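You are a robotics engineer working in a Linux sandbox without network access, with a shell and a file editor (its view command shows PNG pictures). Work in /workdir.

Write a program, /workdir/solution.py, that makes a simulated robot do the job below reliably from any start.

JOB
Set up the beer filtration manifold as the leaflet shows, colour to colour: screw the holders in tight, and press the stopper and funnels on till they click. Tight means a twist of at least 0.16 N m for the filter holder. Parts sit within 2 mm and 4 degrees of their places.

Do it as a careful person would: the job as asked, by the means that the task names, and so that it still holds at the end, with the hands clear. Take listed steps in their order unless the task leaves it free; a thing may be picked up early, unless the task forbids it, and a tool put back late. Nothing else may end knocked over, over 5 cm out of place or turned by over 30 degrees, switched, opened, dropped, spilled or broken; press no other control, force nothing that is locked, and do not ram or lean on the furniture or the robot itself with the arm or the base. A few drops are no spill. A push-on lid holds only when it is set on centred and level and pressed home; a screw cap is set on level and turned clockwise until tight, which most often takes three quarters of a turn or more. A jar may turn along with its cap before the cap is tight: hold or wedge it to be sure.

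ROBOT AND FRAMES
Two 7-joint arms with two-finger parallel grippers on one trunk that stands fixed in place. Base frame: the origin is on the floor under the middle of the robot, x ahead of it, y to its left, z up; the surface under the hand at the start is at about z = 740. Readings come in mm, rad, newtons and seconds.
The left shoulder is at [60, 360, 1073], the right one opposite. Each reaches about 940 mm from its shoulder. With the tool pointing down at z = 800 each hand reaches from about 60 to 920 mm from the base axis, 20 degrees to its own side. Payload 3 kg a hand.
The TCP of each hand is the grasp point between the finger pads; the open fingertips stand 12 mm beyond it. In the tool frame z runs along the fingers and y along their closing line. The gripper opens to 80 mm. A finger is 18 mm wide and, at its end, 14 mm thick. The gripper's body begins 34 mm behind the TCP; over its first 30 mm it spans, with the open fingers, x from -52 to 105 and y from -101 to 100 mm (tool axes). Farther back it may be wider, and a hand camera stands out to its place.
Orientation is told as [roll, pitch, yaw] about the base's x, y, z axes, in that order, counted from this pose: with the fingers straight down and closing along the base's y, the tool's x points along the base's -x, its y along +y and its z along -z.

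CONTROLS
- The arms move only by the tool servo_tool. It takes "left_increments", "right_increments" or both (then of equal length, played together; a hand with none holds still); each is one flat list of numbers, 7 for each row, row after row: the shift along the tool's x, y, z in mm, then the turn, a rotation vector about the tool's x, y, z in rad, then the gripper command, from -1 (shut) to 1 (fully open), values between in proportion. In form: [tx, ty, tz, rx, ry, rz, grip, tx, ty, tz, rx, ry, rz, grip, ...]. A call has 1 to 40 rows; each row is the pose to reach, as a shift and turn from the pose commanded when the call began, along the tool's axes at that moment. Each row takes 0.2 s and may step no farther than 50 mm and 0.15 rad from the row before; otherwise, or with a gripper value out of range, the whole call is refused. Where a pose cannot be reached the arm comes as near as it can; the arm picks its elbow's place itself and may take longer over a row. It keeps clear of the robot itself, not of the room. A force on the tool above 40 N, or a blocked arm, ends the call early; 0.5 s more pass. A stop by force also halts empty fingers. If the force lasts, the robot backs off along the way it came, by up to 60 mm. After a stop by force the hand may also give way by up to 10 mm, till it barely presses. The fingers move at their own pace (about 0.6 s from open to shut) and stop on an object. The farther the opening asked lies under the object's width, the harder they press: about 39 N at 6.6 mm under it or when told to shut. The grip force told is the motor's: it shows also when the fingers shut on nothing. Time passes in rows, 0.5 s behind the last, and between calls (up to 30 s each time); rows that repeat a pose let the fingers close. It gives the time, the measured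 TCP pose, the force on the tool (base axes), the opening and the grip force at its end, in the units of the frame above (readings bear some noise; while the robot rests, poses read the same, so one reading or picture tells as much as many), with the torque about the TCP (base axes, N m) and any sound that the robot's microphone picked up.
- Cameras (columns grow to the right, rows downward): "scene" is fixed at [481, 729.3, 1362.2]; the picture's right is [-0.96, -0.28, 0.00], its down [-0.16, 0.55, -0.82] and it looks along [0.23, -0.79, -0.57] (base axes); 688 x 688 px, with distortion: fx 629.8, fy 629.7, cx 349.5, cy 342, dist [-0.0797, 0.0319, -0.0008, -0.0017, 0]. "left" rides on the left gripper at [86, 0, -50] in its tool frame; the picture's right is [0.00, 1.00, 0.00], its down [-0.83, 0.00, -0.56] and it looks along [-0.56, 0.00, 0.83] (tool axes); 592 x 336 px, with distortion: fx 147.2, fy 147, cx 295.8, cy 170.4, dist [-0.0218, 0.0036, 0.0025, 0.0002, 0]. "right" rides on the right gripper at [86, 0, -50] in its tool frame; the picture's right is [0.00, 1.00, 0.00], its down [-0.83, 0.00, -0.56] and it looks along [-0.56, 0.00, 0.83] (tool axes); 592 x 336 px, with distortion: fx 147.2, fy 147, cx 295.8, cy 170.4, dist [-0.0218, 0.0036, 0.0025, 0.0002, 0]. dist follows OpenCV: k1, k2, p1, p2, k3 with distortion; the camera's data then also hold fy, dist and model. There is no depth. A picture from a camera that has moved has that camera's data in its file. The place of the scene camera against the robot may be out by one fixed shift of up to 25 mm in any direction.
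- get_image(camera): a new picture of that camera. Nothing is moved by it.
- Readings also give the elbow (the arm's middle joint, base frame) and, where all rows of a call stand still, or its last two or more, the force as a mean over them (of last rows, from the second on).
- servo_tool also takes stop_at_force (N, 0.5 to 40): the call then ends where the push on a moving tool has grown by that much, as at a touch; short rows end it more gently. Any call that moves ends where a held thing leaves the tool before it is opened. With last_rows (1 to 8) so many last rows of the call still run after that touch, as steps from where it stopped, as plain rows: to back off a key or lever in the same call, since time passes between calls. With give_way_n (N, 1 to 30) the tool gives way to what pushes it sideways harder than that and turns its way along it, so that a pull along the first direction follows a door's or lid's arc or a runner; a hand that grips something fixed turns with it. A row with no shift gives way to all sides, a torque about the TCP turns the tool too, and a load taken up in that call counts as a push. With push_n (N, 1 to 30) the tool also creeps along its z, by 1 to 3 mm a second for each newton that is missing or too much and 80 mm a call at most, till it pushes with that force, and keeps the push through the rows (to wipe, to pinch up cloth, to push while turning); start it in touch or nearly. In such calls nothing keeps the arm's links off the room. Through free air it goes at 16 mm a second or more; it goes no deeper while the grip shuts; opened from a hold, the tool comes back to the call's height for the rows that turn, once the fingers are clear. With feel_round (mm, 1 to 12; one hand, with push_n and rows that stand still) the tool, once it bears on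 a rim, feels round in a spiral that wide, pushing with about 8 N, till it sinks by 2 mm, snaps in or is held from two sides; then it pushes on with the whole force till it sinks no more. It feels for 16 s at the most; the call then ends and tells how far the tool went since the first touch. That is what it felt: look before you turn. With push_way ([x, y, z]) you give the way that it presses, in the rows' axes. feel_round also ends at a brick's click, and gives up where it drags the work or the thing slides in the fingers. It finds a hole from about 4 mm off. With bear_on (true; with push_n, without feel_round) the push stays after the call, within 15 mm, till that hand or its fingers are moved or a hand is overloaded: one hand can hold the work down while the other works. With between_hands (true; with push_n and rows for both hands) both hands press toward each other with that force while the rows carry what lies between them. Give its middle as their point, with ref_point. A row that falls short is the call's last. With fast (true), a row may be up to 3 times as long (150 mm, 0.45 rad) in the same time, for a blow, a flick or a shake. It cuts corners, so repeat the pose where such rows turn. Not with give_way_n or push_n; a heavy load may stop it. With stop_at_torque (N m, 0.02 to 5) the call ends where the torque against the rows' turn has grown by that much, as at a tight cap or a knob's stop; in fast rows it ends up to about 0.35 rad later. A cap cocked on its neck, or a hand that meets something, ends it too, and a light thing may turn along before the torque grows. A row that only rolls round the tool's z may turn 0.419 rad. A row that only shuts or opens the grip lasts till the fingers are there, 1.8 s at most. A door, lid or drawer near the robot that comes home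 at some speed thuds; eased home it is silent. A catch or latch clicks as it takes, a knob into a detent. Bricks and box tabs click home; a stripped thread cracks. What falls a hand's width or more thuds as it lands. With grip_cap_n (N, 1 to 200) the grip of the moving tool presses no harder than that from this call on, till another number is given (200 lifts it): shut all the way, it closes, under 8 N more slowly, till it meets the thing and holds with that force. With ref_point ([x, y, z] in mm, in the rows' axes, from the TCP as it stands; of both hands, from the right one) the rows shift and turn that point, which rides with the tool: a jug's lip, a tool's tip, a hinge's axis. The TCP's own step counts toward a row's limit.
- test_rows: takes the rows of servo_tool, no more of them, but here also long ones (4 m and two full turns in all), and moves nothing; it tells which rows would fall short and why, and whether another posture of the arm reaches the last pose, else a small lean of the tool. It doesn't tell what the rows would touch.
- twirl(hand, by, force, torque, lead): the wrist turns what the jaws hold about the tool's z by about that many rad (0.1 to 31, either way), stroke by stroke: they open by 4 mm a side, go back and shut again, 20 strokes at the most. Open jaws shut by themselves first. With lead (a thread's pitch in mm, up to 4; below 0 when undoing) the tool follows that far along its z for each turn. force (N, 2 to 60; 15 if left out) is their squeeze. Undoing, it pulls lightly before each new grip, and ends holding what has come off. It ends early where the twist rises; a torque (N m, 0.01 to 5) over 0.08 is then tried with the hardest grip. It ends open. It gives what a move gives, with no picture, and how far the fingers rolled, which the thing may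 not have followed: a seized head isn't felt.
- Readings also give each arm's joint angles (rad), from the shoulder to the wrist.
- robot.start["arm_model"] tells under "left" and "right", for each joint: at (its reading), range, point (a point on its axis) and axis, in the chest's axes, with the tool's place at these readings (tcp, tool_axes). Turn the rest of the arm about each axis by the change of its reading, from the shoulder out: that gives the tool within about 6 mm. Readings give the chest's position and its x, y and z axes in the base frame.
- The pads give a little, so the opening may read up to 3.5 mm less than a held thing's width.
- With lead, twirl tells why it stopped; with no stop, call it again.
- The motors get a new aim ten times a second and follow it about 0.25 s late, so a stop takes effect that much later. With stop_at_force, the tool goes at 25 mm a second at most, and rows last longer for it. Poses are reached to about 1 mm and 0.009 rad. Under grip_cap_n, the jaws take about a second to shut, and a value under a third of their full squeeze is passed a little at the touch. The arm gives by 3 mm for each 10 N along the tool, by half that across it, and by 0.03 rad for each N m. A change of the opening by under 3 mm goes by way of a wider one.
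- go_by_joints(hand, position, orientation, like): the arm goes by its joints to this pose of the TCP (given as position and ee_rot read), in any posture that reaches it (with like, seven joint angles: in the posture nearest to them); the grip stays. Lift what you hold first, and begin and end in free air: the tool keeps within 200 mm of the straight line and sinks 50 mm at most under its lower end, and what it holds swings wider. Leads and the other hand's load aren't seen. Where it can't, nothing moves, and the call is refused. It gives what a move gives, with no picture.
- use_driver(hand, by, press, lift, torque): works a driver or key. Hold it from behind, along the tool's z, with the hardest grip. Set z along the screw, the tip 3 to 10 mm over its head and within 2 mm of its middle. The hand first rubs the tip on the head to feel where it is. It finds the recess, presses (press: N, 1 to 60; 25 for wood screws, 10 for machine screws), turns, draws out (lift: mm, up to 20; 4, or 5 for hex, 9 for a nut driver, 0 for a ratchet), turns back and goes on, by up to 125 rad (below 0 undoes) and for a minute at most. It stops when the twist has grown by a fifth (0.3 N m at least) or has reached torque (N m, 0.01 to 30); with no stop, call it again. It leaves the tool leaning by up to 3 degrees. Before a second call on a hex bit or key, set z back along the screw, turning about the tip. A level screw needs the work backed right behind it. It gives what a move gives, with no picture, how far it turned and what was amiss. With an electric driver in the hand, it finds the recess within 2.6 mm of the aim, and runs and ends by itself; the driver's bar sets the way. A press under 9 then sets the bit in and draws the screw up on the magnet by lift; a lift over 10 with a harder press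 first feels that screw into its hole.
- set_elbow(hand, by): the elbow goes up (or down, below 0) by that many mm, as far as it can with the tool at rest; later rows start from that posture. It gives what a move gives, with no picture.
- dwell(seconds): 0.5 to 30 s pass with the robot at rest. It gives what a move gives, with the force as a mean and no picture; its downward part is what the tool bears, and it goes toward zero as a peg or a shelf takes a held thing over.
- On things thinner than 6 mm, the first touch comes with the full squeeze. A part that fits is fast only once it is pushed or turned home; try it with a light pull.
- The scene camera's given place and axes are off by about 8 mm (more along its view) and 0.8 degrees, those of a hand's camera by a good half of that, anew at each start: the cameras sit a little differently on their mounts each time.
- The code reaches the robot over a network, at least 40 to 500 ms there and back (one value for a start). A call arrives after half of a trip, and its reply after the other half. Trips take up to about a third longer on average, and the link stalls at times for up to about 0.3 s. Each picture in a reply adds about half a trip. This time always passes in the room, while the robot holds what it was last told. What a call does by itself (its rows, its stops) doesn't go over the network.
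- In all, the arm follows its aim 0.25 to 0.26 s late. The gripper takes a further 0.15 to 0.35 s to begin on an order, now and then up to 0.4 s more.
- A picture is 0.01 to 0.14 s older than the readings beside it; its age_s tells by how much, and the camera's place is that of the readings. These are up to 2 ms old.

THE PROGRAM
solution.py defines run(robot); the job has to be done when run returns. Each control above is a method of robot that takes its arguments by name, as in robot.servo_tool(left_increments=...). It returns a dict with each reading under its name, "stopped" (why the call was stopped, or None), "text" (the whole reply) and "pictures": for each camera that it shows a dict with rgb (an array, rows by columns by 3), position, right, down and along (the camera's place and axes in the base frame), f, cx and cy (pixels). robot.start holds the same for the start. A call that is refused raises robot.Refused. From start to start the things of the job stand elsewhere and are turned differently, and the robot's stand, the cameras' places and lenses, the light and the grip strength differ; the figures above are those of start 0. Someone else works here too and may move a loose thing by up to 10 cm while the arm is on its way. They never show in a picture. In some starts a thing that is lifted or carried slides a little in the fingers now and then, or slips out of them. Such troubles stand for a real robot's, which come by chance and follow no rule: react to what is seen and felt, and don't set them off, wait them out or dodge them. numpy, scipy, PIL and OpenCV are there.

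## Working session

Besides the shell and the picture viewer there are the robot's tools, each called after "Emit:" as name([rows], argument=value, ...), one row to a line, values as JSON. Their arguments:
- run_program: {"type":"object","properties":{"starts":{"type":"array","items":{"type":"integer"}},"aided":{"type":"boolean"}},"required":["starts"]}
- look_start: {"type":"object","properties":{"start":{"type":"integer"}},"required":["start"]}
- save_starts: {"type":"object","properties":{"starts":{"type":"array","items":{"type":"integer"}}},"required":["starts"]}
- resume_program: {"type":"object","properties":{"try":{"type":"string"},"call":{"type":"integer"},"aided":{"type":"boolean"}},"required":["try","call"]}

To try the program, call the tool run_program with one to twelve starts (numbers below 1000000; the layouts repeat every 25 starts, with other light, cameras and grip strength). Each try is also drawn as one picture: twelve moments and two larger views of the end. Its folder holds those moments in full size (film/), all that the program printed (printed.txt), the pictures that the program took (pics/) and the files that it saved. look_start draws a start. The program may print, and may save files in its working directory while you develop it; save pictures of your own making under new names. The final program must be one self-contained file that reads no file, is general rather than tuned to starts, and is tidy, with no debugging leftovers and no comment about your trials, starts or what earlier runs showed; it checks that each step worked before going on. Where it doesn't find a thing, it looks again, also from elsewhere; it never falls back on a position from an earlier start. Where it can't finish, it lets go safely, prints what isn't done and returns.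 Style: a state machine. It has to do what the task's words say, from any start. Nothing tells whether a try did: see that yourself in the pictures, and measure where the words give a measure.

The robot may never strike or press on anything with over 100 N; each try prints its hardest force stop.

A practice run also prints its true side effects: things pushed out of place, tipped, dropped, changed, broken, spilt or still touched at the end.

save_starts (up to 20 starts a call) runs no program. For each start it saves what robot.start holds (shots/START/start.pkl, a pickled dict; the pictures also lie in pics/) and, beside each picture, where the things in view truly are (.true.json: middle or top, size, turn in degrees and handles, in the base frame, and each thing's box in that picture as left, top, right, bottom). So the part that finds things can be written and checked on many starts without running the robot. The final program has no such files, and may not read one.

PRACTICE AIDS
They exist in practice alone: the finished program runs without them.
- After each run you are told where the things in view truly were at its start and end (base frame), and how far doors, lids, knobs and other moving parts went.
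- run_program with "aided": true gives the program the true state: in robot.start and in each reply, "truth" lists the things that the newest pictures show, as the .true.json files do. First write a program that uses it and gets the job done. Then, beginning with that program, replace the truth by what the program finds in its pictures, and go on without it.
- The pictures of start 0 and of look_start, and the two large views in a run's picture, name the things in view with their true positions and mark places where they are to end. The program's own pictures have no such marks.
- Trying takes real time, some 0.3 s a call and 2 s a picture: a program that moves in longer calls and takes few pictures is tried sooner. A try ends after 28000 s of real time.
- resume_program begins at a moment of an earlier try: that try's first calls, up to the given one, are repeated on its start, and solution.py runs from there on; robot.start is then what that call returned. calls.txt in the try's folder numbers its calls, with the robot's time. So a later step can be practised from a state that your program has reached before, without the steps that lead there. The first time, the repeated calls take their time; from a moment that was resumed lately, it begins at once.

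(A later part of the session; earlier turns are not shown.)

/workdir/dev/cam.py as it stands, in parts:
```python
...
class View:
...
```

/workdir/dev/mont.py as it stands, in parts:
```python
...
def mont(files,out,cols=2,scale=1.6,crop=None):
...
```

```bash
cd /workdir; ls; ls dev runs; cat dev/lib1.py; cat dev/cam.py; cat dev/mont.py; cat dev/layouts.py
```

```text
dev
pics
runs
shots
solution.py
start0
dev:
a.png
b.png
ba.py
c.png
cam.py
layouts.py
lib0.py
lib1.py
mont.py
stat.py
t1.py
t2.py
t3.py

runs:
003_start2
004_start0
005_start0
006_start1
007_start0
008_start0
009_start0
010_start0
011_start100
011_start101
011_start102
011_start105
011_start106
011_start108
011_start111
011_start113
011_start117
011_start118
011_start119
011_start123
import numpy as np, pickle, time, re
from scipy.spatial.transform import Rotation as Rot
R0=np.diag([-1.,1,-1])
def rpy2R(r): return Rot.from_euler('xyz',r).as_matrix()@R0
def opening(mm): return float(np.clip(mm/40-1,-1,1))
class Arm:
    def __init__(s,robot,hand,st):
        s.robot=robot; s.hand=hand; s.st=st; s.sign=1 if hand=='left' else -1
        s.grip=opening(st['r'][hand+'_grip_width']) if st['r'][hand+'_finger_force']<2 else -1; s.n=0; s.sync()
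    def read(s,k): return np.array(s.st['r'][s.hand+'_'+k],float)
    @property
    def p(s): return s.read('position')
    @property
    def rpy(s):
        a=s.read('ee_rot'); p=s.p
        est=np.arctan2(p[1]-360*s.sign,p[0]-60)+s.sign*s.read('joint angles')[6]
        a[2]+=2*np.pi*np.round((est-a[2])/(2*np.pi)); return a
    @property
    def R(s): return rpy2R(s.rpy)
    def sync(s): s.cp=s.p; s.ca=s.rpy
    def go(s,p=None,yaw=None,tilt=None,step=30,rstep=0.12,grip=None,hold=0,ease=True,**kw):
        if grip is not None: s.grip=grip
        p=s.cp.copy() if p is None else np.array(p,float)
        a=np.array([0,s.ca[1] if tilt is None else tilt,s.ca[2] if yaw is None else yaw])
        if yaw is None and tilt is None: a=s.ca.copy()
        m=max(np.linalg.norm(p-s.cp)/step,np.linalg.norm(a-s.ca)/rstep,1e-6)
        if ease and m>2 and 'stop_at_force' not in kw:
            n=int(np.ceil(m))+2; v=np.minimum(1,np.minimum(np.arange(1,n+1),np.arange(n,0,-1))/3); u=np.cumsum(v)/v.sum()
        else:
            n=int(np.ceil(m)); u=np.arange(1,n+1)/n
        u=np.r_[u,np.ones(hold)]
        P=s.cp+u[:,None]*(p-s.cp); A=s.ca+u[:,None]*(a-s.ca)
        for k in range(0,len(u),20 if abs(a-s.ca).max()>2.5 else 40):
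            e=k+(20 if abs(a-A[0]).max()>2.3 else 40)
            Rc=rpy2R(s.ca)
            rows=[[*(Rc.T@(q-s.cp)),*Rot.from_matrix(Rc.T@rpy2R(b)).as_rotvec(),s.grip] for q,b in zip(P[k:e],A[k:e])]
            r=s.robot.servo_tool(**{s.hand+'_increments':[float(v) for row in rows for v in row]},**kw)
            s.st['r']=r; s.cp=P[k:e][-1].copy(); s.ca=A[k:e][-1].copy()
            dp=s.p-s.cp; da=s.rpy-s.ca
            if r['stopped'] or 'push_n' in kw or 'give_way_n' in kw or 'out of reach' in r['text']:
                if not kw: print('   !!',s.extra())
                s.sync(); break
            if np.linalg.norm(s.read('force'))<2.5:
                if np.linalg.norm(dp)>3: print('   deviation',dp.round(1),da.round(3))
                s.cp=s.cp+0.3*dp; s.ca=s.ca+0.3*da
            if e>=len(u): break
        return r
    def up(s,dz,**kw): return s.go(s.cp+[0,0,dz],**kw)
    def shut(s,g,**kw): return s.go(grip=g,hold=1,**kw)
    def twirl(s,**kw):
        r=s.robot.twirl(hand=s.hand,**kw); s.st['r']=r; s.sync(); s.grip=opening(s.read('grip_width')); return r
    def extra(s):
        skip=('time_s','left_','right_','chest','left joints','right joints')
        return [re.sub(r'stopped in row (\d+) .*as much as was asked.*',r'TOUCH\1',l) for l in s.st['r']['text'].split('\n') if not l.startswith(skip) or s.hand+'_mean' in l]
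    def brief(s,tag=''):
        r=s.st['r'];h=s.hand
        print(tag,'t',r['time_s'],'p',r[h+'_position'],'rot',s.rpy.round(3),'F',r[h+'_force'],'M',r[h+'_moment'],'w',r[h+'_grip_width'],'ff',r[h+'_finger_force'],s.extra())
    def pic(s,name=None,cam=None):
        r=s.robot.get_image(camera=cam or s.hand)
        s.n+=1
        pickle.dump((r,s.st['r']),open(f'{name or s.hand+str(s.n)}.pkl','wb'))
        return r
def truth(robot,A,names,near=(710,35)):
    r=robot.get_image(camera=A.hand)
    for t in r['truth']:
        if t['name'] in names and np.hypot(t['centre'][0]-near[0],t['centre'][1]-near[1])<60: print('   T',t['name'],t['centre'],'yaw',t['yaw'],'tilt',t['tilt'],t['foot_top_z'])
import numpy as np,cv2
from scipy.spatial.transform import Rotation as Rot
class View:
    def __init__(s,c,e=np.zeros(6)):
        M=np.array([c['right'],c['down'],c['along']]).T
        u,_,v=np.linalg.svd(M); s.R0=u@v; s.o0=np.array(c['position'],float); s.c=c; s.rgb=c['rgb']; s.set(e)
    def set(s,e):
        s.o=s.o0+s.R0@e[:3]; s.R=s.R0@Rot.from_rotvec(e[3:6]).as_matrix()
    def project(s,P):
        q=(np.asarray(P,float)-s.o)@s.R
        z=np.maximum(q[...,2],1e-3); x=q[...,0]/z; y=q[...,1]/z
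        k1,k2,p1,p2,k3=s.c['dist']; r2=x*x+y*y
        g=1+r2*(k1+r2*(k2+r2*k3))
        return np.stack([s.c['f']*(x*g+2*p1*x*y+p2*(r2+2*x*x))+s.c['cx'],s.c['fy']*(y*g+p1*(r2+2*y*y)+2*p2*x*y)+s.c['cy']],-1)
    def top(s,x,y,z,half,res=0.2,img=None):
        a=np.arange(-half,half+res/2,res)
        Y,X=np.meshgrid(y+a,x+a)
        uv=s.project(np.stack([X,Y,np.full_like(X,z)],-1)).astype(np.float32)
        return cv2.remap(s.rgb if img is None else img,uv[...,0],uv[...,1],cv2.INTER_CUBIC)
    def side(s,x,y,z,half,res=0.2):
        d=np.array([x,y])-s.o[:2]; d/=np.linalg.norm(d); t=np.array([d[1],-d[0]])
        a=np.arange(-half,half+res/2,res)
        A,Z=np.meshgrid(a,z-a)
        uv=s.project(np.stack([x+A*t[0],y+A*t[1],Z],-1)).astype(np.float32)
        return cv2.remap(s.rgb,uv[...,0],uv[...,1],cv2.INTER_CUBIC)
import sys,cv2,numpy as np
def mont(files,out,cols=2,scale=1.6,crop=None):
    ims=[]
    for f in files:
        im=cv2.imread(f) if isinstance(f,str) else f
        if crop: im=im[crop[1]:crop[3],crop[0]:crop[2]]
        im=cv2.resize(im,None,fx=scale,fy=scale,interpolation=cv2.INTER_CUBIC)
        if isinstance(f,str): cv2.putText(im,f.split('/')[-1],(3,14),0,0.5,(0,255,255),1)
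        ims.append(im)
    h=max(i.shape[0] for i in ims); w=max(i.shape[1] for i in ims)
    ims=[cv2.copyMakeBorder(i,0,h-i.shape[0],0,w-i.shape[1],0) for i in ims]
    while len(ims)%cols: ims.append(ims[0]*0)
    cv2.imwrite(out,np.vstack([np.hstack(ims[i:i+cols]) for i in range(0,len(ims),cols)]))
if __name__=='__main__':
    a=sys.argv
    crop=None if a[4]=='-' else list(map(int,a[4].split(',')))
    mont(a[5:],a[1],int(a[2]),float(a[3]),crop)
import json
M=[(710,-60),(510,40),(660,40),(560,40),(610,90),(610,40),(510,-60),(610,-10),(610,-10),(560,-60),(660,40),(660,-60),(560,40),(660,-110),(610,-10),(660,90),(560,40),(660,90),(610,-10),(610,40),(610,-10),(610,40),(560,40),(560,-60),(560,-110)]
def layout(i):
    T={}
    for c in ['scene','left','right']:
        for t in json.load(open(f'/workdir/shots/{i%25}/pics/000_{c}.true.json'))['things']:
            T[(t['name'],tuple(t['centre']))]=t
    return list(T.values())
```

```bash
cd /workdir; cat solution.py; ls runs/011_start100 runs/011_start100/pics; cat shots/0/pics/000_scene.true.json | head -80
```

```text
import numpy as np, pickle, time, re
from scipy.spatial.transform import Rotation as Rot
R0=np.diag([-1.,1,-1])
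def rpy2R(r): return Rot.from_euler('xyz',r).as_matrix()@R0
def opening(mm): return float(np.clip(mm/40-1,-1,1))
class Arm:
    def __init__(s,robot,hand,st):
        s.robot=robot; s.hand=hand; s.st=st; s.sign=1 if hand=='left' else -1
        s.grip=opening(st['r'][hand+'_grip_width']) if st['r'][hand+'_finger_force']<2 else -1; s.n=0; s.sync()
    def read(s,k): return np.array(s.st['r'][s.hand+'_'+k],float)
    @property
    def p(s): return s.read('position')
    @property
    def rpy(s):
        a=s.read('ee_rot'); p=s.p
        est=np.arctan2(p[1]-360*s.sign,p[0]-60)+s.sign*s.read('joint angles')[6]
        a[2]+=2*np.pi*np.round((est-a[2])/(2*np.pi)); return a
    @property
    def R(s): return rpy2R(s.rpy)
    def sync(s): s.cp=s.p; s.ca=s.rpy
    def go(s,p=None,yaw=None,tilt=None,step=30,rstep=0.12,grip=None,hold=0,ease=True,**kw):
        if grip is not None: s.grip=grip
        p=s.cp.copy() if p is None else np.array(p,float)
        a=np.array([0,s.ca[1] if tilt is None else tilt,s.ca[2] if yaw is None else yaw])
        if yaw is None and tilt is None: a=s.ca.copy()
        m=max(np.linalg.norm(p-s.cp)/step,np.linalg.norm(a-s.ca)/rstep,1e-6)
        if ease and m>2 and 'stop_at_force' not in kw:
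            n=int(np.ceil(m))+2; v=np.minimum(1,np.minimum(np.arange(1,n+1),np.arange(n,0,-1))/3); u=np.cumsum(v)/v.sum()
        else:
            n=int(np.ceil(m)); u=np.arange(1,n+1)/n
        u=np.r_[u,np.ones(hold)]
        P=s.cp+u[:,None]*(p-s.cp); A=s.ca+u[:,None]*(a-s.ca)
        for k in range(0,len(u),20 if abs(a-s.ca).max()>2.5 else 40):
            e=k+(20 if abs(a-A[0]).max()>2.3 else 40)
            Rc=rpy2R(s.ca)
            rows=[[*(Rc.T@(q-s.cp)),*Rot.from_matrix(Rc.T@rpy2R(b)).as_rotvec(),s.grip] for q,b in zip(P[k:e],A[k:e])]
            r=s.robot.servo_tool(**{s.hand+'_increments':[float(v) for row in rows for v in row]},**kw)
            s.st['r']=r; s.cp=P[k:e][-1].copy(); s.ca=A[k:e][-1].copy()
            dp=s.p-s.cp; da=s.rpy-s.ca
            if r['stopped'] or 'push_n' in kw or 'give_way_n' in kw or 'out of reach' in r['text']:
                if not kw: print('   !!',s.extra())
                s.sync(); break
            if np.linalg.norm(s.read('force'))<2.5:
                if np.linalg.norm(dp)>3: print('   deviation',dp.round(1),da.round(3))
                s.cp=s.cp+0.3*dp; s.ca=s.ca+0.3*da
            if e>=len(u): break
        return r
    def up(s,dz,**kw): return s.go(s.cp+[0,0,dz],**kw)
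    def shut(s,g,**kw): return s.go(grip=g,hold=1,**kw)
    def twirl(s,**kw):
        r=s.robot.twirl(hand=s.hand,**kw); s.st['r']=r; s.sync(); s.grip=opening(s.read('grip_width')); return r
    def extra(s):
        skip=('time_s','left_','right_','chest','left joints','right joints')
        return [re.sub(r'stopped in row (\d+) .*as much as was asked.*',r'TOUCH\1',l) for l in s.st['r']['text'].split('\n') if not l.startswith(skip) or s.hand+'_mean' in l]
    def brief(s,tag=''):
        r=s.st['r'];h=s.hand
        print(tag,'t',r['time_s'],'p',r[h+'_position'],'rot',s.rpy.round(3),'F',r[h+'_force'],'M',r[h+'_moment'],'w',r[h+'_grip_width'],'ff',r[h+'_finger_force'],s.extra())
    def pic(s,name=None,cam=None):
        r=s.robot.get_image(camera=cam or s.hand)
        s.n+=1
        pickle.dump((r,s.st['r']),open(f'{name or s.hand+str(s.n)}.pkl','wb'))
        return r
def truth(robot,A,names,near=(710,35)):
    r=robot.get_image(camera=A.hand)
    for t in r['truth']:
        if t['name'] in names and np.hypot(t['centre'][0]-near[0],t['centre'][1]-near[1])<60: print('   T',t['name'],t['centre'],'yaw',t['yaw'],'tilt',t['tilt'],t['foot_top_z'])

TAB=[((710, -60), [('sintered disc', 748.0, -336.0, 760.0), ('gasket ring', 678.0, -338.0, 758.0), ('funnel lid', 615.0, -72.0, 765.0), ('sintered disc', 749.0, -420.0, 760.0), ('gasket ring', 679.0, -422.0, 758.0), ('funnel lid', 519.0, -6.0, 765.0), ('filter holder', 717.0, 335.0, 792.0), ('filter funnel', 865.0, 295.0, 818.0), ('filter holder', 709.0, 245.0, 792.0), ('filter funnel', 599.0, 115.0, 818.0), ('rubber stopper', 513.0, -175.0, 770.0)]), ((510, 40), [('sintered disc', 452.0, -185.0, 760.0), ('gasket ring', 382.0, -187.0, 758.0), ('funnel lid', 275.0, 22.0, 765.0), ('sintered disc', 455.0, -268.0, 760.0), ('gasket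 ring', 385.0, -271.0, 758.0), ('funnel lid', 293.0, -172.0, 765.0), ('filter holder', 471.0, 382.0, 792.0), ('filter funnel', 396.0, 147.0, 818.0), ('filter holder', 505.0, 298.0, 792.0), ('filter funnel', 378.0, 276.0, 818.0), ('rubber stopper', 411.0, -79.0, 770.0)]), ((660, 40), [('sintered disc', 830.0, -245.0, 760.0), ('gasket ring', 770.0, -209.0, 758.0), ('funnel lid', 600.0, 114.0, 765.0), ('sintered disc', 786.0, -317.0, 760.0), ('gasket ring', 726.0, -280.0, 758.0), ('funnel lid', 514.0, -241.0, 765.0), ('filter holder', 673.0, 408.0, 792.0), ('filter funnel', 496.0, 3.0, 818.0), ('filter holder', 705.0, 324.0, 792.0), ('filter funnel', 752.0, -3.0, 818.0), ('rubber stopper', 444.0, 81.0, 770.0)]), ((560, 40), [('sintered disc', 738.0, -247.0, 760.0), ('gasket ring', 679.0, -209.0, 758.0), ('funnel lid', 313.0, -51.0, 765.0), ('sintered disc', 692.0, -318.0, 760.0), ('gasket ring', 633.0, -280.0, 758.0), ('funnel lid', 464.0, -264.0, 765.0), ('filter holder', 662.0, 343.0, 792.0), ('filter funnel', 459.0, 360.0, 818.0), ('filter holder', 637.0, 257.0, 792.0), ('filter funnel', 623.0, -52.0, 818.0), ('rubber stopper', 668.0, 151.0, 770.0)]), ((610, 90), [('sintered disc', 715.0, -195.0, 760.0), ('gasket ring', 646.0, -205.0, 758.0), ('funnel lid', 522.0, -104.0, 765.0), ('sintered disc', 727.0, -279.0, 760.0), ('gasket ring', 658.0, -288.0, 758.0), ('funnel lid', 406.0, -165.0, 765.0), ('filter holder', 559.0, 302.0, 792.0), ('filter funnel', 673.0, 127.0, 818.0), ('filter holder', 511.0, 226.0, 792.0), ('filter funnel', 476.0, 12.0, 818.0), ('rubber stopper', 444.0, -62.0, 770.0)]), ((610, 40), [('sintered disc', 714.0, -211.0, 760.0), ('gasket ring', 645.0, -223.0, 758.0), ('funnel lid', 468.0, -163.0, 765.0), ('sintered disc', 727.0, -294.0, 760.0), ('gasket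 ring', 658.0, -305.0, 758.0), ('funnel lid', 521.0, -289.0, 765.0), ('filter holder', 549.0, 390.0, 792.0), ('filter funnel', 566.0, 28.0, 818.0), ('filter holder', 557.0, 300.0, 792.0), ('filter funnel', 721.0, 4.0, 818.0), ('rubber stopper', 406.0, 226.0, 770.0)]), ((510, -60), [('sintered disc', 506.0, -278.0, 760.0), ('gasket ring', 437.0, -294.0, 758.0), ('funnel lid', 448.0, -532.0, 765.0), ('sintered disc', 524.0, -360.0, 760.0), ('gasket ring', 456.0, -375.0, 758.0), ('funnel lid', 467.0, -97.0, 765.0), ('filter holder', 640.0, 203.0, 792.0), ('filter funnel', 348.0, 167.0, 818.0), ('filter holder', 615.0, 117.0, 792.0), ('filter funnel', 677.0, 306.0, 818.0), ('rubber stopper', 355.0, -18.0, 770.0)]), ((610, -10), [('sintered disc', 627.0, -288.0, 760.0), ('gasket ring', 558.0, -299.0, 758.0), ('funnel lid', 507.0, -10.0, 765.0), ('sintered disc', 640.0, -371.0, 760.0), ('gasket ring', 571.0, -382.0, 758.0), ('funnel lid', 417.0, -377.0, 765.0), ('filter holder', 652.0, 292.0, 792.0), ('filter funnel', 398.0, 337.0, 818.0), ('filter holder', 683.0, 207.0, 792.0), ('filter funnel', 676.0, -24.0, 818.0), ('rubber stopper', 417.0, -78.0, 770.0)]), ((610, -10), [('sintered disc', 649.0, -293.0, 760.0), ('gasket ring', 582.0, -313.0, 758.0), ('funnel lid', 655.0, -80.0, 765.0), ('sintered disc', 673.0, -374.0, 760.0), ('gasket ring', 605.0, -394.0, 758.0), ('funnel lid', 547.0, -76.0, 765.0), ('filter holder', 624.0, 323.0, 792.0), ('filter funnel', 478.0, 313.0, 818.0), ('filter holder', 670.0, 245.0, 792.0), ('filter funnel', 426.0, 189.0, 818.0), ('rubber stopper', 471.0, 14.0, 770.0)]), ((560, -60), [('sintered disc', 622.0, -308.0, 760.0), ('gasket ring', 556.0, -331.0, 758.0), ('funnel lid', 614.0, -37.0, 765.0), ('sintered disc', 650.0, -387.0, 760.0), ('gasket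 ring', 584.0, -410.0, 758.0), ('funnel lid', 412.0, -384.0, 765.0), ('filter holder', 608.0, 249.0, 792.0), ('filter funnel', 457.0, 319.0, 818.0), ('filter holder', 595.0, 160.0, 792.0), ('filter funnel', 509.0, 113.0, 821.0), ('rubber stopper', 386.0, -73.0, 770.0)]), ((660, 40), [('sintered disc', 716.0, -218.0, 760.0), ('gasket ring', 646.0, -224.0, 758.0), ('funnel lid', 525.0, -234.0, 765.0), ('sintered disc', 722.0, -302.0, 760.0), ('gasket ring', 653.0, -307.0, 758.0), ('funnel lid', 767.0, -120.0, 765.0), ('filter holder', 723.0, 384.0, 792.0), ('filter funnel', 522.0, 314.0, 818.0), ('filter holder', 674.0, 308.0, 792.0), ('filter funnel', 719.0, 79.0, 818.0), ('rubber stopper', 791.0, -30.0, 770.0)]), ((660, -60), [('sintered disc', 740.0, -259.0, 760.0), ('gasket ring', 672.0, -277.0, 758.0), ('funnel lid', 613.0, -115.0, 765.0), ('sintered disc', 761.0, -340.0, 760.0), ('gasket ring', 693.0, -358.0, 758.0), ('funnel lid', 524.0, -411.0, 765.0), ('filter holder', 677.0, 317.0, 792.0), ('filter funnel', 740.0, -90.0, 818.0), ('filter holder', 721.0, 239.0, 792.0), ('filter funnel', 465.0, 339.0, 818.0), ('rubber stopper', 542.0, -301.0, 770.0)]), ((560, 40), [('sintered disc', 609.0, -219.0, 760.0), ('gasket ring', 540.0, -224.0, 758.0), ('funnel lid', 372.0, -358.0, 765.0), ('sintered disc', 616.0, -302.0, 760.0), ('gasket ring', 547.0, -308.0, 758.0), ('funnel lid', 496.0, 83.0, 765.0), ('filter holder', 669.0, 403.0, 792.0), ('filter funnel', 561.0, 273.0, 818.0), ('filter holder', 657.0, 314.0, 792.0), ('filter funnel', 429.0, 254.0, 818.0), ('rubber stopper', 394.0, 38.0, 770.0)]), ((660, -110), [('sintered disc', 590.0, -310.0, 760.0), ('gasket ring', 523.0, -288.0, 758.0), ('funnel lid', 738.0, -88.0, 765.0), ('sintered disc', 563.0, -390.0, 760.0), ('gasket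 ring', 497.0, -367.0, 758.0), ('funnel lid', 574.0, -557.0, 765.0), ('filter holder', 640.0, 248.0, 792.0), ('filter funnel', 724.0, 48.0, 822.0), ('filter holder', 618.0, 160.0, 792.0), ('filter funnel', 610.0, -57.0, 818.0), ('rubber stopper', 604.0, -162.0, 770.0)]), ((610, -10), [('sintered disc', 588.0, -236.0, 760.0), ('gasket ring', 520.0, -254.0, 758.0), ('funnel lid', 417.0, -183.0, 765.0), ('sintered disc', 610.0, -317.0, 760.0), ('gasket ring', 542.0, -335.0, 758.0), ('funnel lid', 488.0, -17.0, 765.0), ('filter holder', 705.0, 350.0, 792.0), ('filter funnel', 421.0, 316.0, 818.0), ('filter holder', 717.0, 261.0, 792.0), ('filter funnel', 544.0, 258.0, 818.0), ('rubber stopper', 611.0, 357.0, 770.0)]), ((660, 90), [('sintered disc', 628.0, -222.0, 760.0), ('gasket ring', 562.0, -199.0, 758.0), ('funnel lid', 556.0, -65.0, 765.0), ('sintered disc', 601.0, -302.0, 760.0), ('gasket ring', 535.0, -279.0, 758.0), ('funnel lid', 523.0, 105.0, 765.0), ('filter holder', 748.0, 428.0, 792.0), ('filter funnel', 424.0, 126.0, 818.0), ('filter holder', 781.0, 344.0, 792.0), ('filter funnel', 747.0, 158.0, 818.0), ('rubber stopper', 783.0, -43.0, 770.0)]), ((560, 40), [('sintered disc', 643.0, -236.0, 760.0), ('gasket ring', 574.0, -250.0, 758.0), ('funnel lid', 386.0, 92.0, 765.0), ('sintered disc', 659.0, -319.0, 760.0), ('gasket ring', 590.0, -333.0, 758.0), ('funnel lid', 501.0, 105.0, 765.0), ('filter holder', 642.0, 332.0, 792.0), ('filter funnel', 360.0, 328.0, 818.0), ('filter holder', 661.0, 244.0, 792.0), ('filter funnel', 660.0, 62.0, 818.0), ('rubber stopper', 671.0, -55.0, 770.0)]), ((660, 90), [('sintered disc', 601.0, -168.0, 760.0), ('gasket ring', 537.0, -140.0, 758.0), ('funnel lid', 707.0, 50.0, 765.0), ('sintered disc', 568.0, -245.0, 760.0), ('gasket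 ring', 504.0, -217.0, 758.0), ('funnel lid', 608.0, 86.0, 765.0), ('filter holder', 599.0, 371.0, 792.0), ('filter funnel', 447.0, 330.0, 818.0), ('filter holder', 543.0, 300.0, 792.0), ('filter funnel', 481.0, 86.0, 818.0), ('rubber stopper', 762.0, 268.0, 770.0)]), ((610, -10), [('sintered disc', 597.0, -309.0, 760.0), ('gasket ring', 534.0, -280.0, 758.0), ('funnel lid', 473.0, -20.0, 765.0), ('sintered disc', 562.0, -385.0, 760.0), ('gasket ring', 498.0, -356.0, 758.0), ('funnel lid', 434.0, -109.0, 765.0), ('filter holder', 638.0, 374.0, 792.0), ('filter funnel', 406.0, 229.0, 818.0), ('filter holder', 659.0, 286.0, 792.0), ('filter funnel', 705.0, 143.0, 818.0), ('rubber stopper', 529.0, 178.0, 770.0)]), ((610, 40), [('sintered disc', 551.0, -199.0, 760.0), ('gasket ring', 482.0, -208.0, 758.0), ('funnel lid', 424.0, 4.0, 765.0), ('sintered disc', 562.0, -282.0, 760.0), ('gasket ring', 493.0, -291.0, 758.0), ('funnel lid', 676.0, 52.0, 765.0), ('filter holder', 612.0, 428.0, 792.0), ('filter funnel', 568.0, 55.0, 818.0), ('filter holder', 599.0, 339.0, 792.0), ('filter funnel', 413.0, 291.0, 818.0), ('rubber stopper', 486.0, 487.0, 770.0)]), ((610, -10), [('sintered disc', 690.0, -193.0, 760.0), ('gasket ring', 633.0, -232.0, 758.0), ('funnel lid', 498.0, -75.0, 765.0), ('sintered disc', 738.0, -262.0, 760.0), ('gasket ring', 680.0, -301.0, 758.0), ('funnel lid', 421.0, -318.0, 765.0), ('filter holder', 560.0, 318.0, 792.0), ('filter funnel', 427.0, 319.0, 818.0), ('filter holder', 548.0, 229.0, 792.0), ('filter funnel', 667.0, -30.0, 818.0), ('rubber stopper', 666.0, 262.0, 770.0)]), ((610, 40), [('sintered disc', 730.0, -257.0, 760.0), ('gasket ring', 665.0, -231.0, 758.0), ('funnel lid', 719.0, -50.0, 765.0), ('sintered disc', 698.0, -335.0, 760.0), ('gasket ring',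 633.0, -309.0, 758.0), ('funnel lid', 487.0, -86.0, 765.0), ('filter holder', 573.0, 300.0, 792.0), ('filter funnel', 720.0, 325.0, 818.0), ('filter holder', 531.0, 220.0, 792.0), ('filter funnel', 469.0, 26.0, 818.0), ('rubber stopper', 716.0, 98.0, 770.0)]), ((560, 40), [('sintered disc', 597.0, -219.0, 760.0), ('gasket ring', 528.0, -207.0, 758.0), ('funnel lid', 463.0, 183.0, 765.0), ('sintered disc', 582.0, -302.0, 760.0), ('gasket ring', 513.0, -289.0, 758.0), ('funnel lid', 631.0, 3.0, 765.0), ('filter holder', 537.0, 460.0, 792.0), ('filter funnel', 417.0, 381.0, 818.0), ('filter holder', 587.0, 386.0, 792.0), ('filter funnel', 447.0, 44.0, 818.0), ('rubber stopper', 672.0, 141.0, 770.0)]), ((560, -60), [('sintered disc', 557.0, -301.0, 760.0), ('gasket ring', 494.0, -333.0, 758.0), ('funnel lid', 335.0, -56.0, 765.0), ('sintered disc', 595.0, -376.0, 760.0), ('gasket ring', 532.0, -407.0, 758.0), ('funnel lid', 366.0, -241.0, 765.0), ('filter holder', 686.0, 225.0, 792.0), ('filter funnel', 391.0, 48.0, 818.0), ('filter holder', 647.0, 144.0, 792.0), ('filter funnel', 359.0, 217.0, 818.0), ('rubber stopper', 519.0, 325.0, 770.0)]), ((560, -110), [('sintered disc', 540.0, -329.0, 760.0), ('gasket ring', 471.0, -320.0, 758.0), ('funnel lid', 749.0, -356.0, 765.0), ('sintered disc', 529.0, -413.0, 760.0), ('gasket ring', 460.0, -404.0, 758.0), ('funnel lid', 360.0, -293.0, 765.0), ('filter holder', 668.0, 204.0, 792.0), ('filter funnel', 366.0, 114.0, 818.0), ('filter holder', 673.0, 114.0, 792.0), ('filter funnel', 393.0, 0.0, 818.0), ('rubber stopper', 633.0, -104.0, 770.0)])]

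def run(robot):
    st={'r':robot.start}
    L=Arm(robot,'left',st); Rr=Arm(robot,'right',st)
    tr=[(t['name'],t['centre'][0],t['centre'][1]) for t in robot.start['truth']]
    m,parts=max(TAB,key=lambda e:sum(any(a[0]==b[0] and abs(a[1]-b[1])+abs(a[2]-b[2])<4 for b in tr) for a in e[1]))
    m=np.array(m,float); data=[]; rng=np.random.default_rng(int(abs(robot.start['left_force'][0])*100+m[0]))
    def shot(A,tag):
        r=robot.get_image(camera=A.hand)
        data.append(dict(hand=A.hand,tag=tag,p=A.p,rpy=A.rpy,pic=r['pictures'][A.hand],truth=r['truth']))
    def fit(A,p):
        s=np.array([60,360*A.sign]); v=p[:2]-s; d=np.linalg.norm(v)
        return np.r_[s+v*min(1,785/d),p[2]]
    for A in (L,Rr):
        A.go([430,430*A.sign,1000],0,0.2,hold=1,step=45); shot(A,'S1')
    for A in (L,Rr):
        s=A.sign
        A.go([430,130*s,1000],0,0.2,hold=1,step=45); shot(A,'S2')
        A.go([m[0]+20,m[1]+330*s,950],0,0,hold=1,step=45); shot(A,'S3')
        for dx,dy,z,yaw in [(50,40,940,0),(0,70,880,1.4),(40,60,865,0.3),(45,-30,870,-0.2),(0,-50,880,-1.4)]:
            p=fit(A,np.array([m[0]+dx,m[1]+dy*s,z]))
            A.go(p,yaw*s,0,hold=1,step=45,rstep=0.145); shot(A,'C')
        A.go(A.cp+[0,0,20])
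        for n,x,y,top in sorted(parts,key=lambda t:t[2]*s):
            if (y>m[1])!=(s>0): continue
            head=np.arctan2(y-360*s,x-60)
            A.go(fit(A,np.array([x,y,max(835,top+50)])),np.clip(head+rng.uniform(-0.7,0.7),-0.9,0.9),rng.choice([0,0,-0.15]),hold=1,step=45,rstep=0.145,grip=opening(rng.uniform(50,80))); shot(A,n)
        A.go([430,430*s,1000],0,0,step=45)
    pickle.dump((m,data),open('data.pkl','wb'))
runs/011_start100:
calls.txt
data.pkl
film
film.png
pics
printed.txt
solution.py

runs/011_start100/pics:
000_left.json
000_left.png
000_right.json
000_right.png
000_scene.json
000_scene.png
002_left.json
002_left.png
005_right.json
005_right.png
007_left.json
007_left.png
010_left.json
010_left.png
012_left.json
012_left.png
015_left.json
015_left.png
017_left.json
017_left.png
020_left.json
020_left.png
022_left.json
022_left.png
026_left.json
026_left.png
028_left.json
028_left.png
031_left.json
031_left.png
033_left.json
033_left.png
035_left.json
035_left.png
039_right.json
039_right.png
042_right.json
042_right.png
044_right.json
044_right.png
047_right.json
047_right.png
049_right.json
049_right.png
052_right.json
052_right.png
054_right.json
054_right.png
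058_right.json
058_right.png
060_right.json
060_right.png
063_right.json
063_right.png
065_right.json
065_right.png
067_right.json
067_right.png
070_right.json
070_right.png
{"time_s": 0.0, "things": [{"name": "sintered disc", "centre": [748.0, -336.0, 757.0], "size": [35.0, 35.0, 8.0], "yaw": -89.0, "tilt": 0, "foot_top_z": [753.0, 760.0], "box": [362, 265, 380, 277]}, {"name": "gasket ring", "centre": [678.0, -338.0, 755.0], "size": [45.0, 45.0, 5.0], "yaw": -89.0, "tilt": 0, "foot_top_z": [753.0, 758.0], "box": [395, 269, 418, 283]}, {"name": "funnel lid", "centre": [615.0, -72.0, 752.0], "size": [56.0, 56.0, 25.0], "yaw": -107.0, "tilt": 0, "foot_top_z": [740.0, 765.0], "box": [393, 351, 429, 375]}, {"name": "sintered disc", "centre": [749.0, -420.0, 757.0], "size": [35.0, 35.0, 8.0], "yaw": -89.0, "tilt": 0, "foot_top_z": [753.0, 760.0], "box": [372, 247, 389, 257]}, {"name": "gasket ring", "centre": [679.0, -422.0, 755.0], "size": [45.0, 45.0, 5.0], "yaw": -89.0, "tilt": 0, "foot_top_z": [753.0, 758.0], "box": [402, 250, 425, 263]}, {"name": "funnel lid", "centre": [519.0, -6.0, 752.0], "size": [56.0, 56.0, 25.0], "yaw": 151.0, "tilt": 0, "foot_top_z": [740.0, 765.0], "box": [446, 386, 485, 412]}, {"name": "filter holder", "centre": [717.0, 335.0, 769.0], "size": [46.0, 46.0, 46.0], "yaw": -95.0, "tilt": 0, "foot_top_z": [746.0, 792.0], "box": [223, 516, 268, 564]}, {"name": "filter funnel", "centre": [865.0, 295.0, 779.0], "size": [56.0, 56.0, 78.0], "yaw": -142.0, "tilt": 0, "foot_top_z": [740.0, 818.0], "box": [116, 446, 175, 525]}, {"name": "filter holder", "centre": [709.0, 245.0, 769.0], "size": [46.0, 46.0, 46.0], "yaw": -95.0, "tilt": 0, "foot_top_z": [746.0, 792.0], "box": [262, 461, 302, 504]}, {"name": "filter funnel", "centre": [599.0, 115.0, 779.0], "size":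 [56.0, 56.0, 78.0], "yaw": 15.0, "tilt": 0, "foot_top_z": [740.0, 818.0], "box": [374, 392, 417, 464]}, {"name": "rubber stopper", "centre": [513.0, -175.0, 755.0], "size": [32.0, 32.0, 30.0], "yaw": 64.0, "tilt": 0, "foot_top_z": [740.0, 770.0], "box": [473, 321, 494, 344]}, {"name": "drying board", "centre": [713.0, -379.0, 746.0], "size": [160.0, 140.0, 13.0], "yaw": -89.0, "tilt": 0, "foot_top_z": [740.0, 753.0], "box": [349, 247, 433, 294]}, {"name": "socket block", "centre": [713.0, 290.0, 752.0], "size": [150.0, 60.0, 24.0], "yaw": -95.0, "tilt": 0, "foot_top_z": [740.0, 764.0], "box": [210, 476, 315, 591]}]}
```

```bash
cd /workdir; cp solution.py dev/collector.py; python3 dev/mont.py dev/a.png 3 1.1 - runs/011_start105/pics/0{02,05,07,10,12,15,17,20,22}_*.png 2>&1; ls runs/011_start105/pics/*.png | wc -l
```

```text
30
```

View /workdir/dev/a.png

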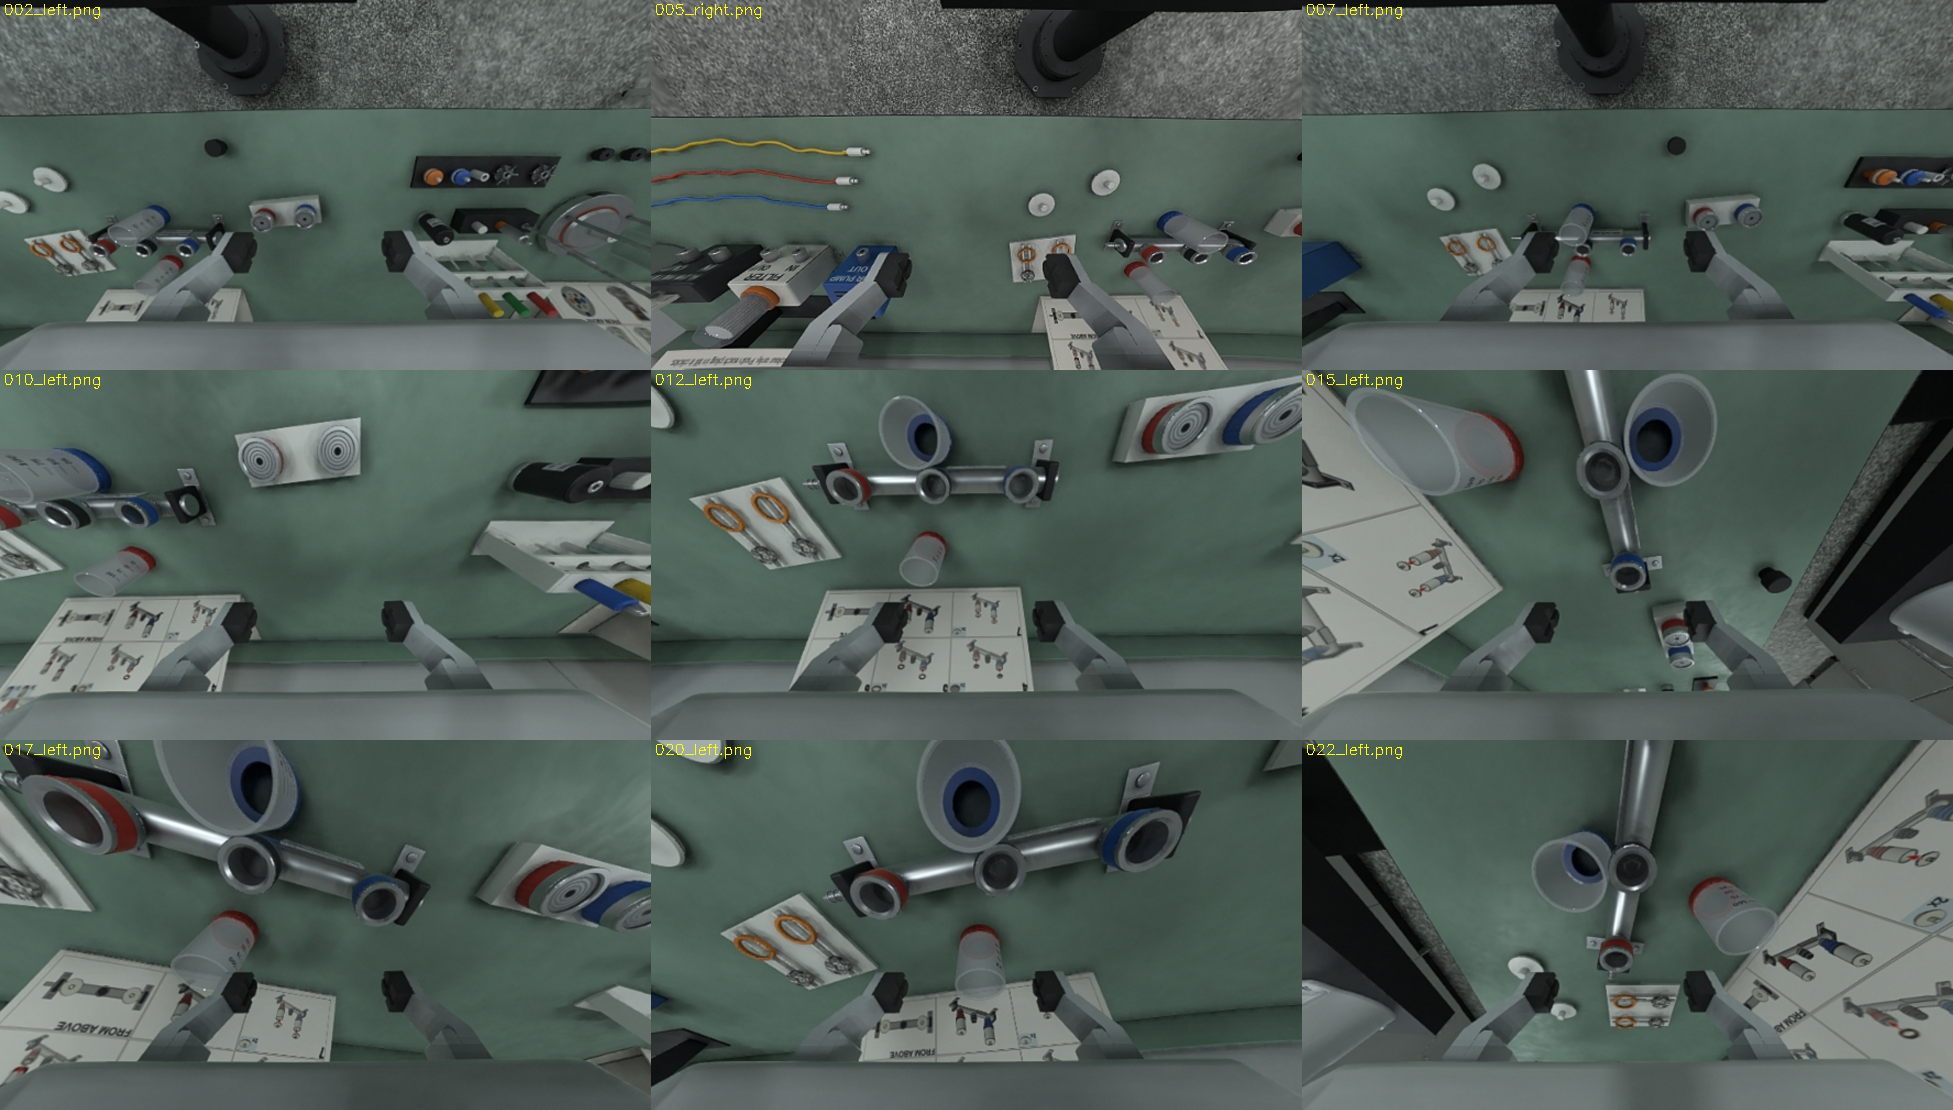

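View /workdir/runs/011_start105/pics/000_scene.png

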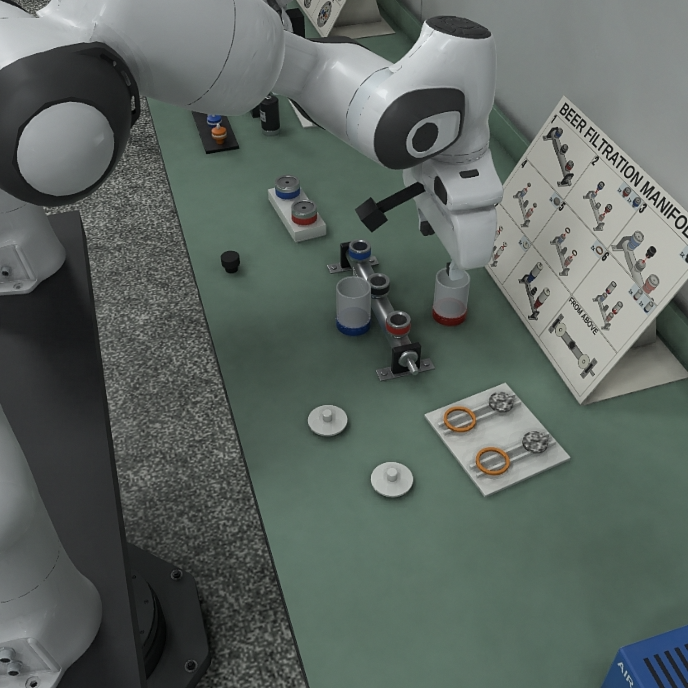

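```bash
cd /workdir/dev; cat > ds.py <<'E'
import pickle,glob,numpy as np
from layouts import layout,M
STARTS=[100,101,102,105,106,108,111,113,117,118,119,123]
def load(s): return pickle.load(open(f'/workdir/runs/011_start{s}/data.pkl','rb'))
def start(s):
    import json,cv2
    out={}
    for c in ['scene','left','right']:
        j=json.load(open(f'/workdir/runs/011_start{s}/pics/000_{c}.json')); j['rgb']=cv2.imread(f'/workdir/runs/011_start{s}/pics/000_{c}.png')[...,::-1].copy(); out[c]=j
    return out
E
cat > t4.py <<'E'
from ds import *; from cam import *; import cv2
from mont import mont
ims=[]
Z={'filter holder':792,'filter funnel':818,'funnel lid':752,'rubber stopper':770,'sintered disc':760,'gasket ring':756}
for s in [100,102,106,113,118,123]:
    m,d=load(s); row={}
    for e in d:
        if e['tag'] in Z and e['tag'] not in row:
            t=min([t for t in e['truth'] if t['name']==e['tag']],key=lambda t:np.hypot(*(np.array(t['centre'][:2])-e['p'][:2])))
            row[e['tag']]=View(e['pic']).top(*t['centre'][:2],Z[e['tag']],40,0.3)[...,::-1]
    ims+=[row[k] for k in Z]
    e=[e for e in d if e['tag']=='C'][2]
    ims.append(View(e['pic']).top(m[0],m[1],812,40,0.3)[...,::-1])
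mont(ims,'a.png',7,1.0)
print({k:v for k,v in d[0]['pic'].items() if k!='rgb'})
print({k:v for k,v in start(100)['scene'].items() if k!='rgb'})
E
python3 t4.py
```

```text
{'position': array([ 355.4,  430.4, 1066.8]), 'right': array([ 4.e-04,  1.e+00, -7.e-04]), 'down': array([ 9.209e-01, -1.000e-04,  3.897e-01]), 'along': array([ 3.897e-01, -9.000e-04, -9.209e-01]), 'f': 147.2, 'cx': 295.8, 'cy': 170.4, 'fy': 147.0, 'dist': array([-0.0218,  0.0036,  0.0025,  0.0002,  0.    ]), 'model': 'radial', 'age_s': 0.113}
{'position': [215.7, 1243.3, 1872.7], 'right': [-0.9339, -0.3576, 0.0], 'down': [-0.2226, 0.5813, -0.7827], 'along': [0.2799, -0.7309, -0.6224], 'f': 841.9, 'cx': 349.5, 'cy': 342.0, 'fy': 841.8, 'dist': [-0.0797, 0.0319, -0.0008, -0.0017, 0], 'model': 'radial', 'age_s': 0.094}
```

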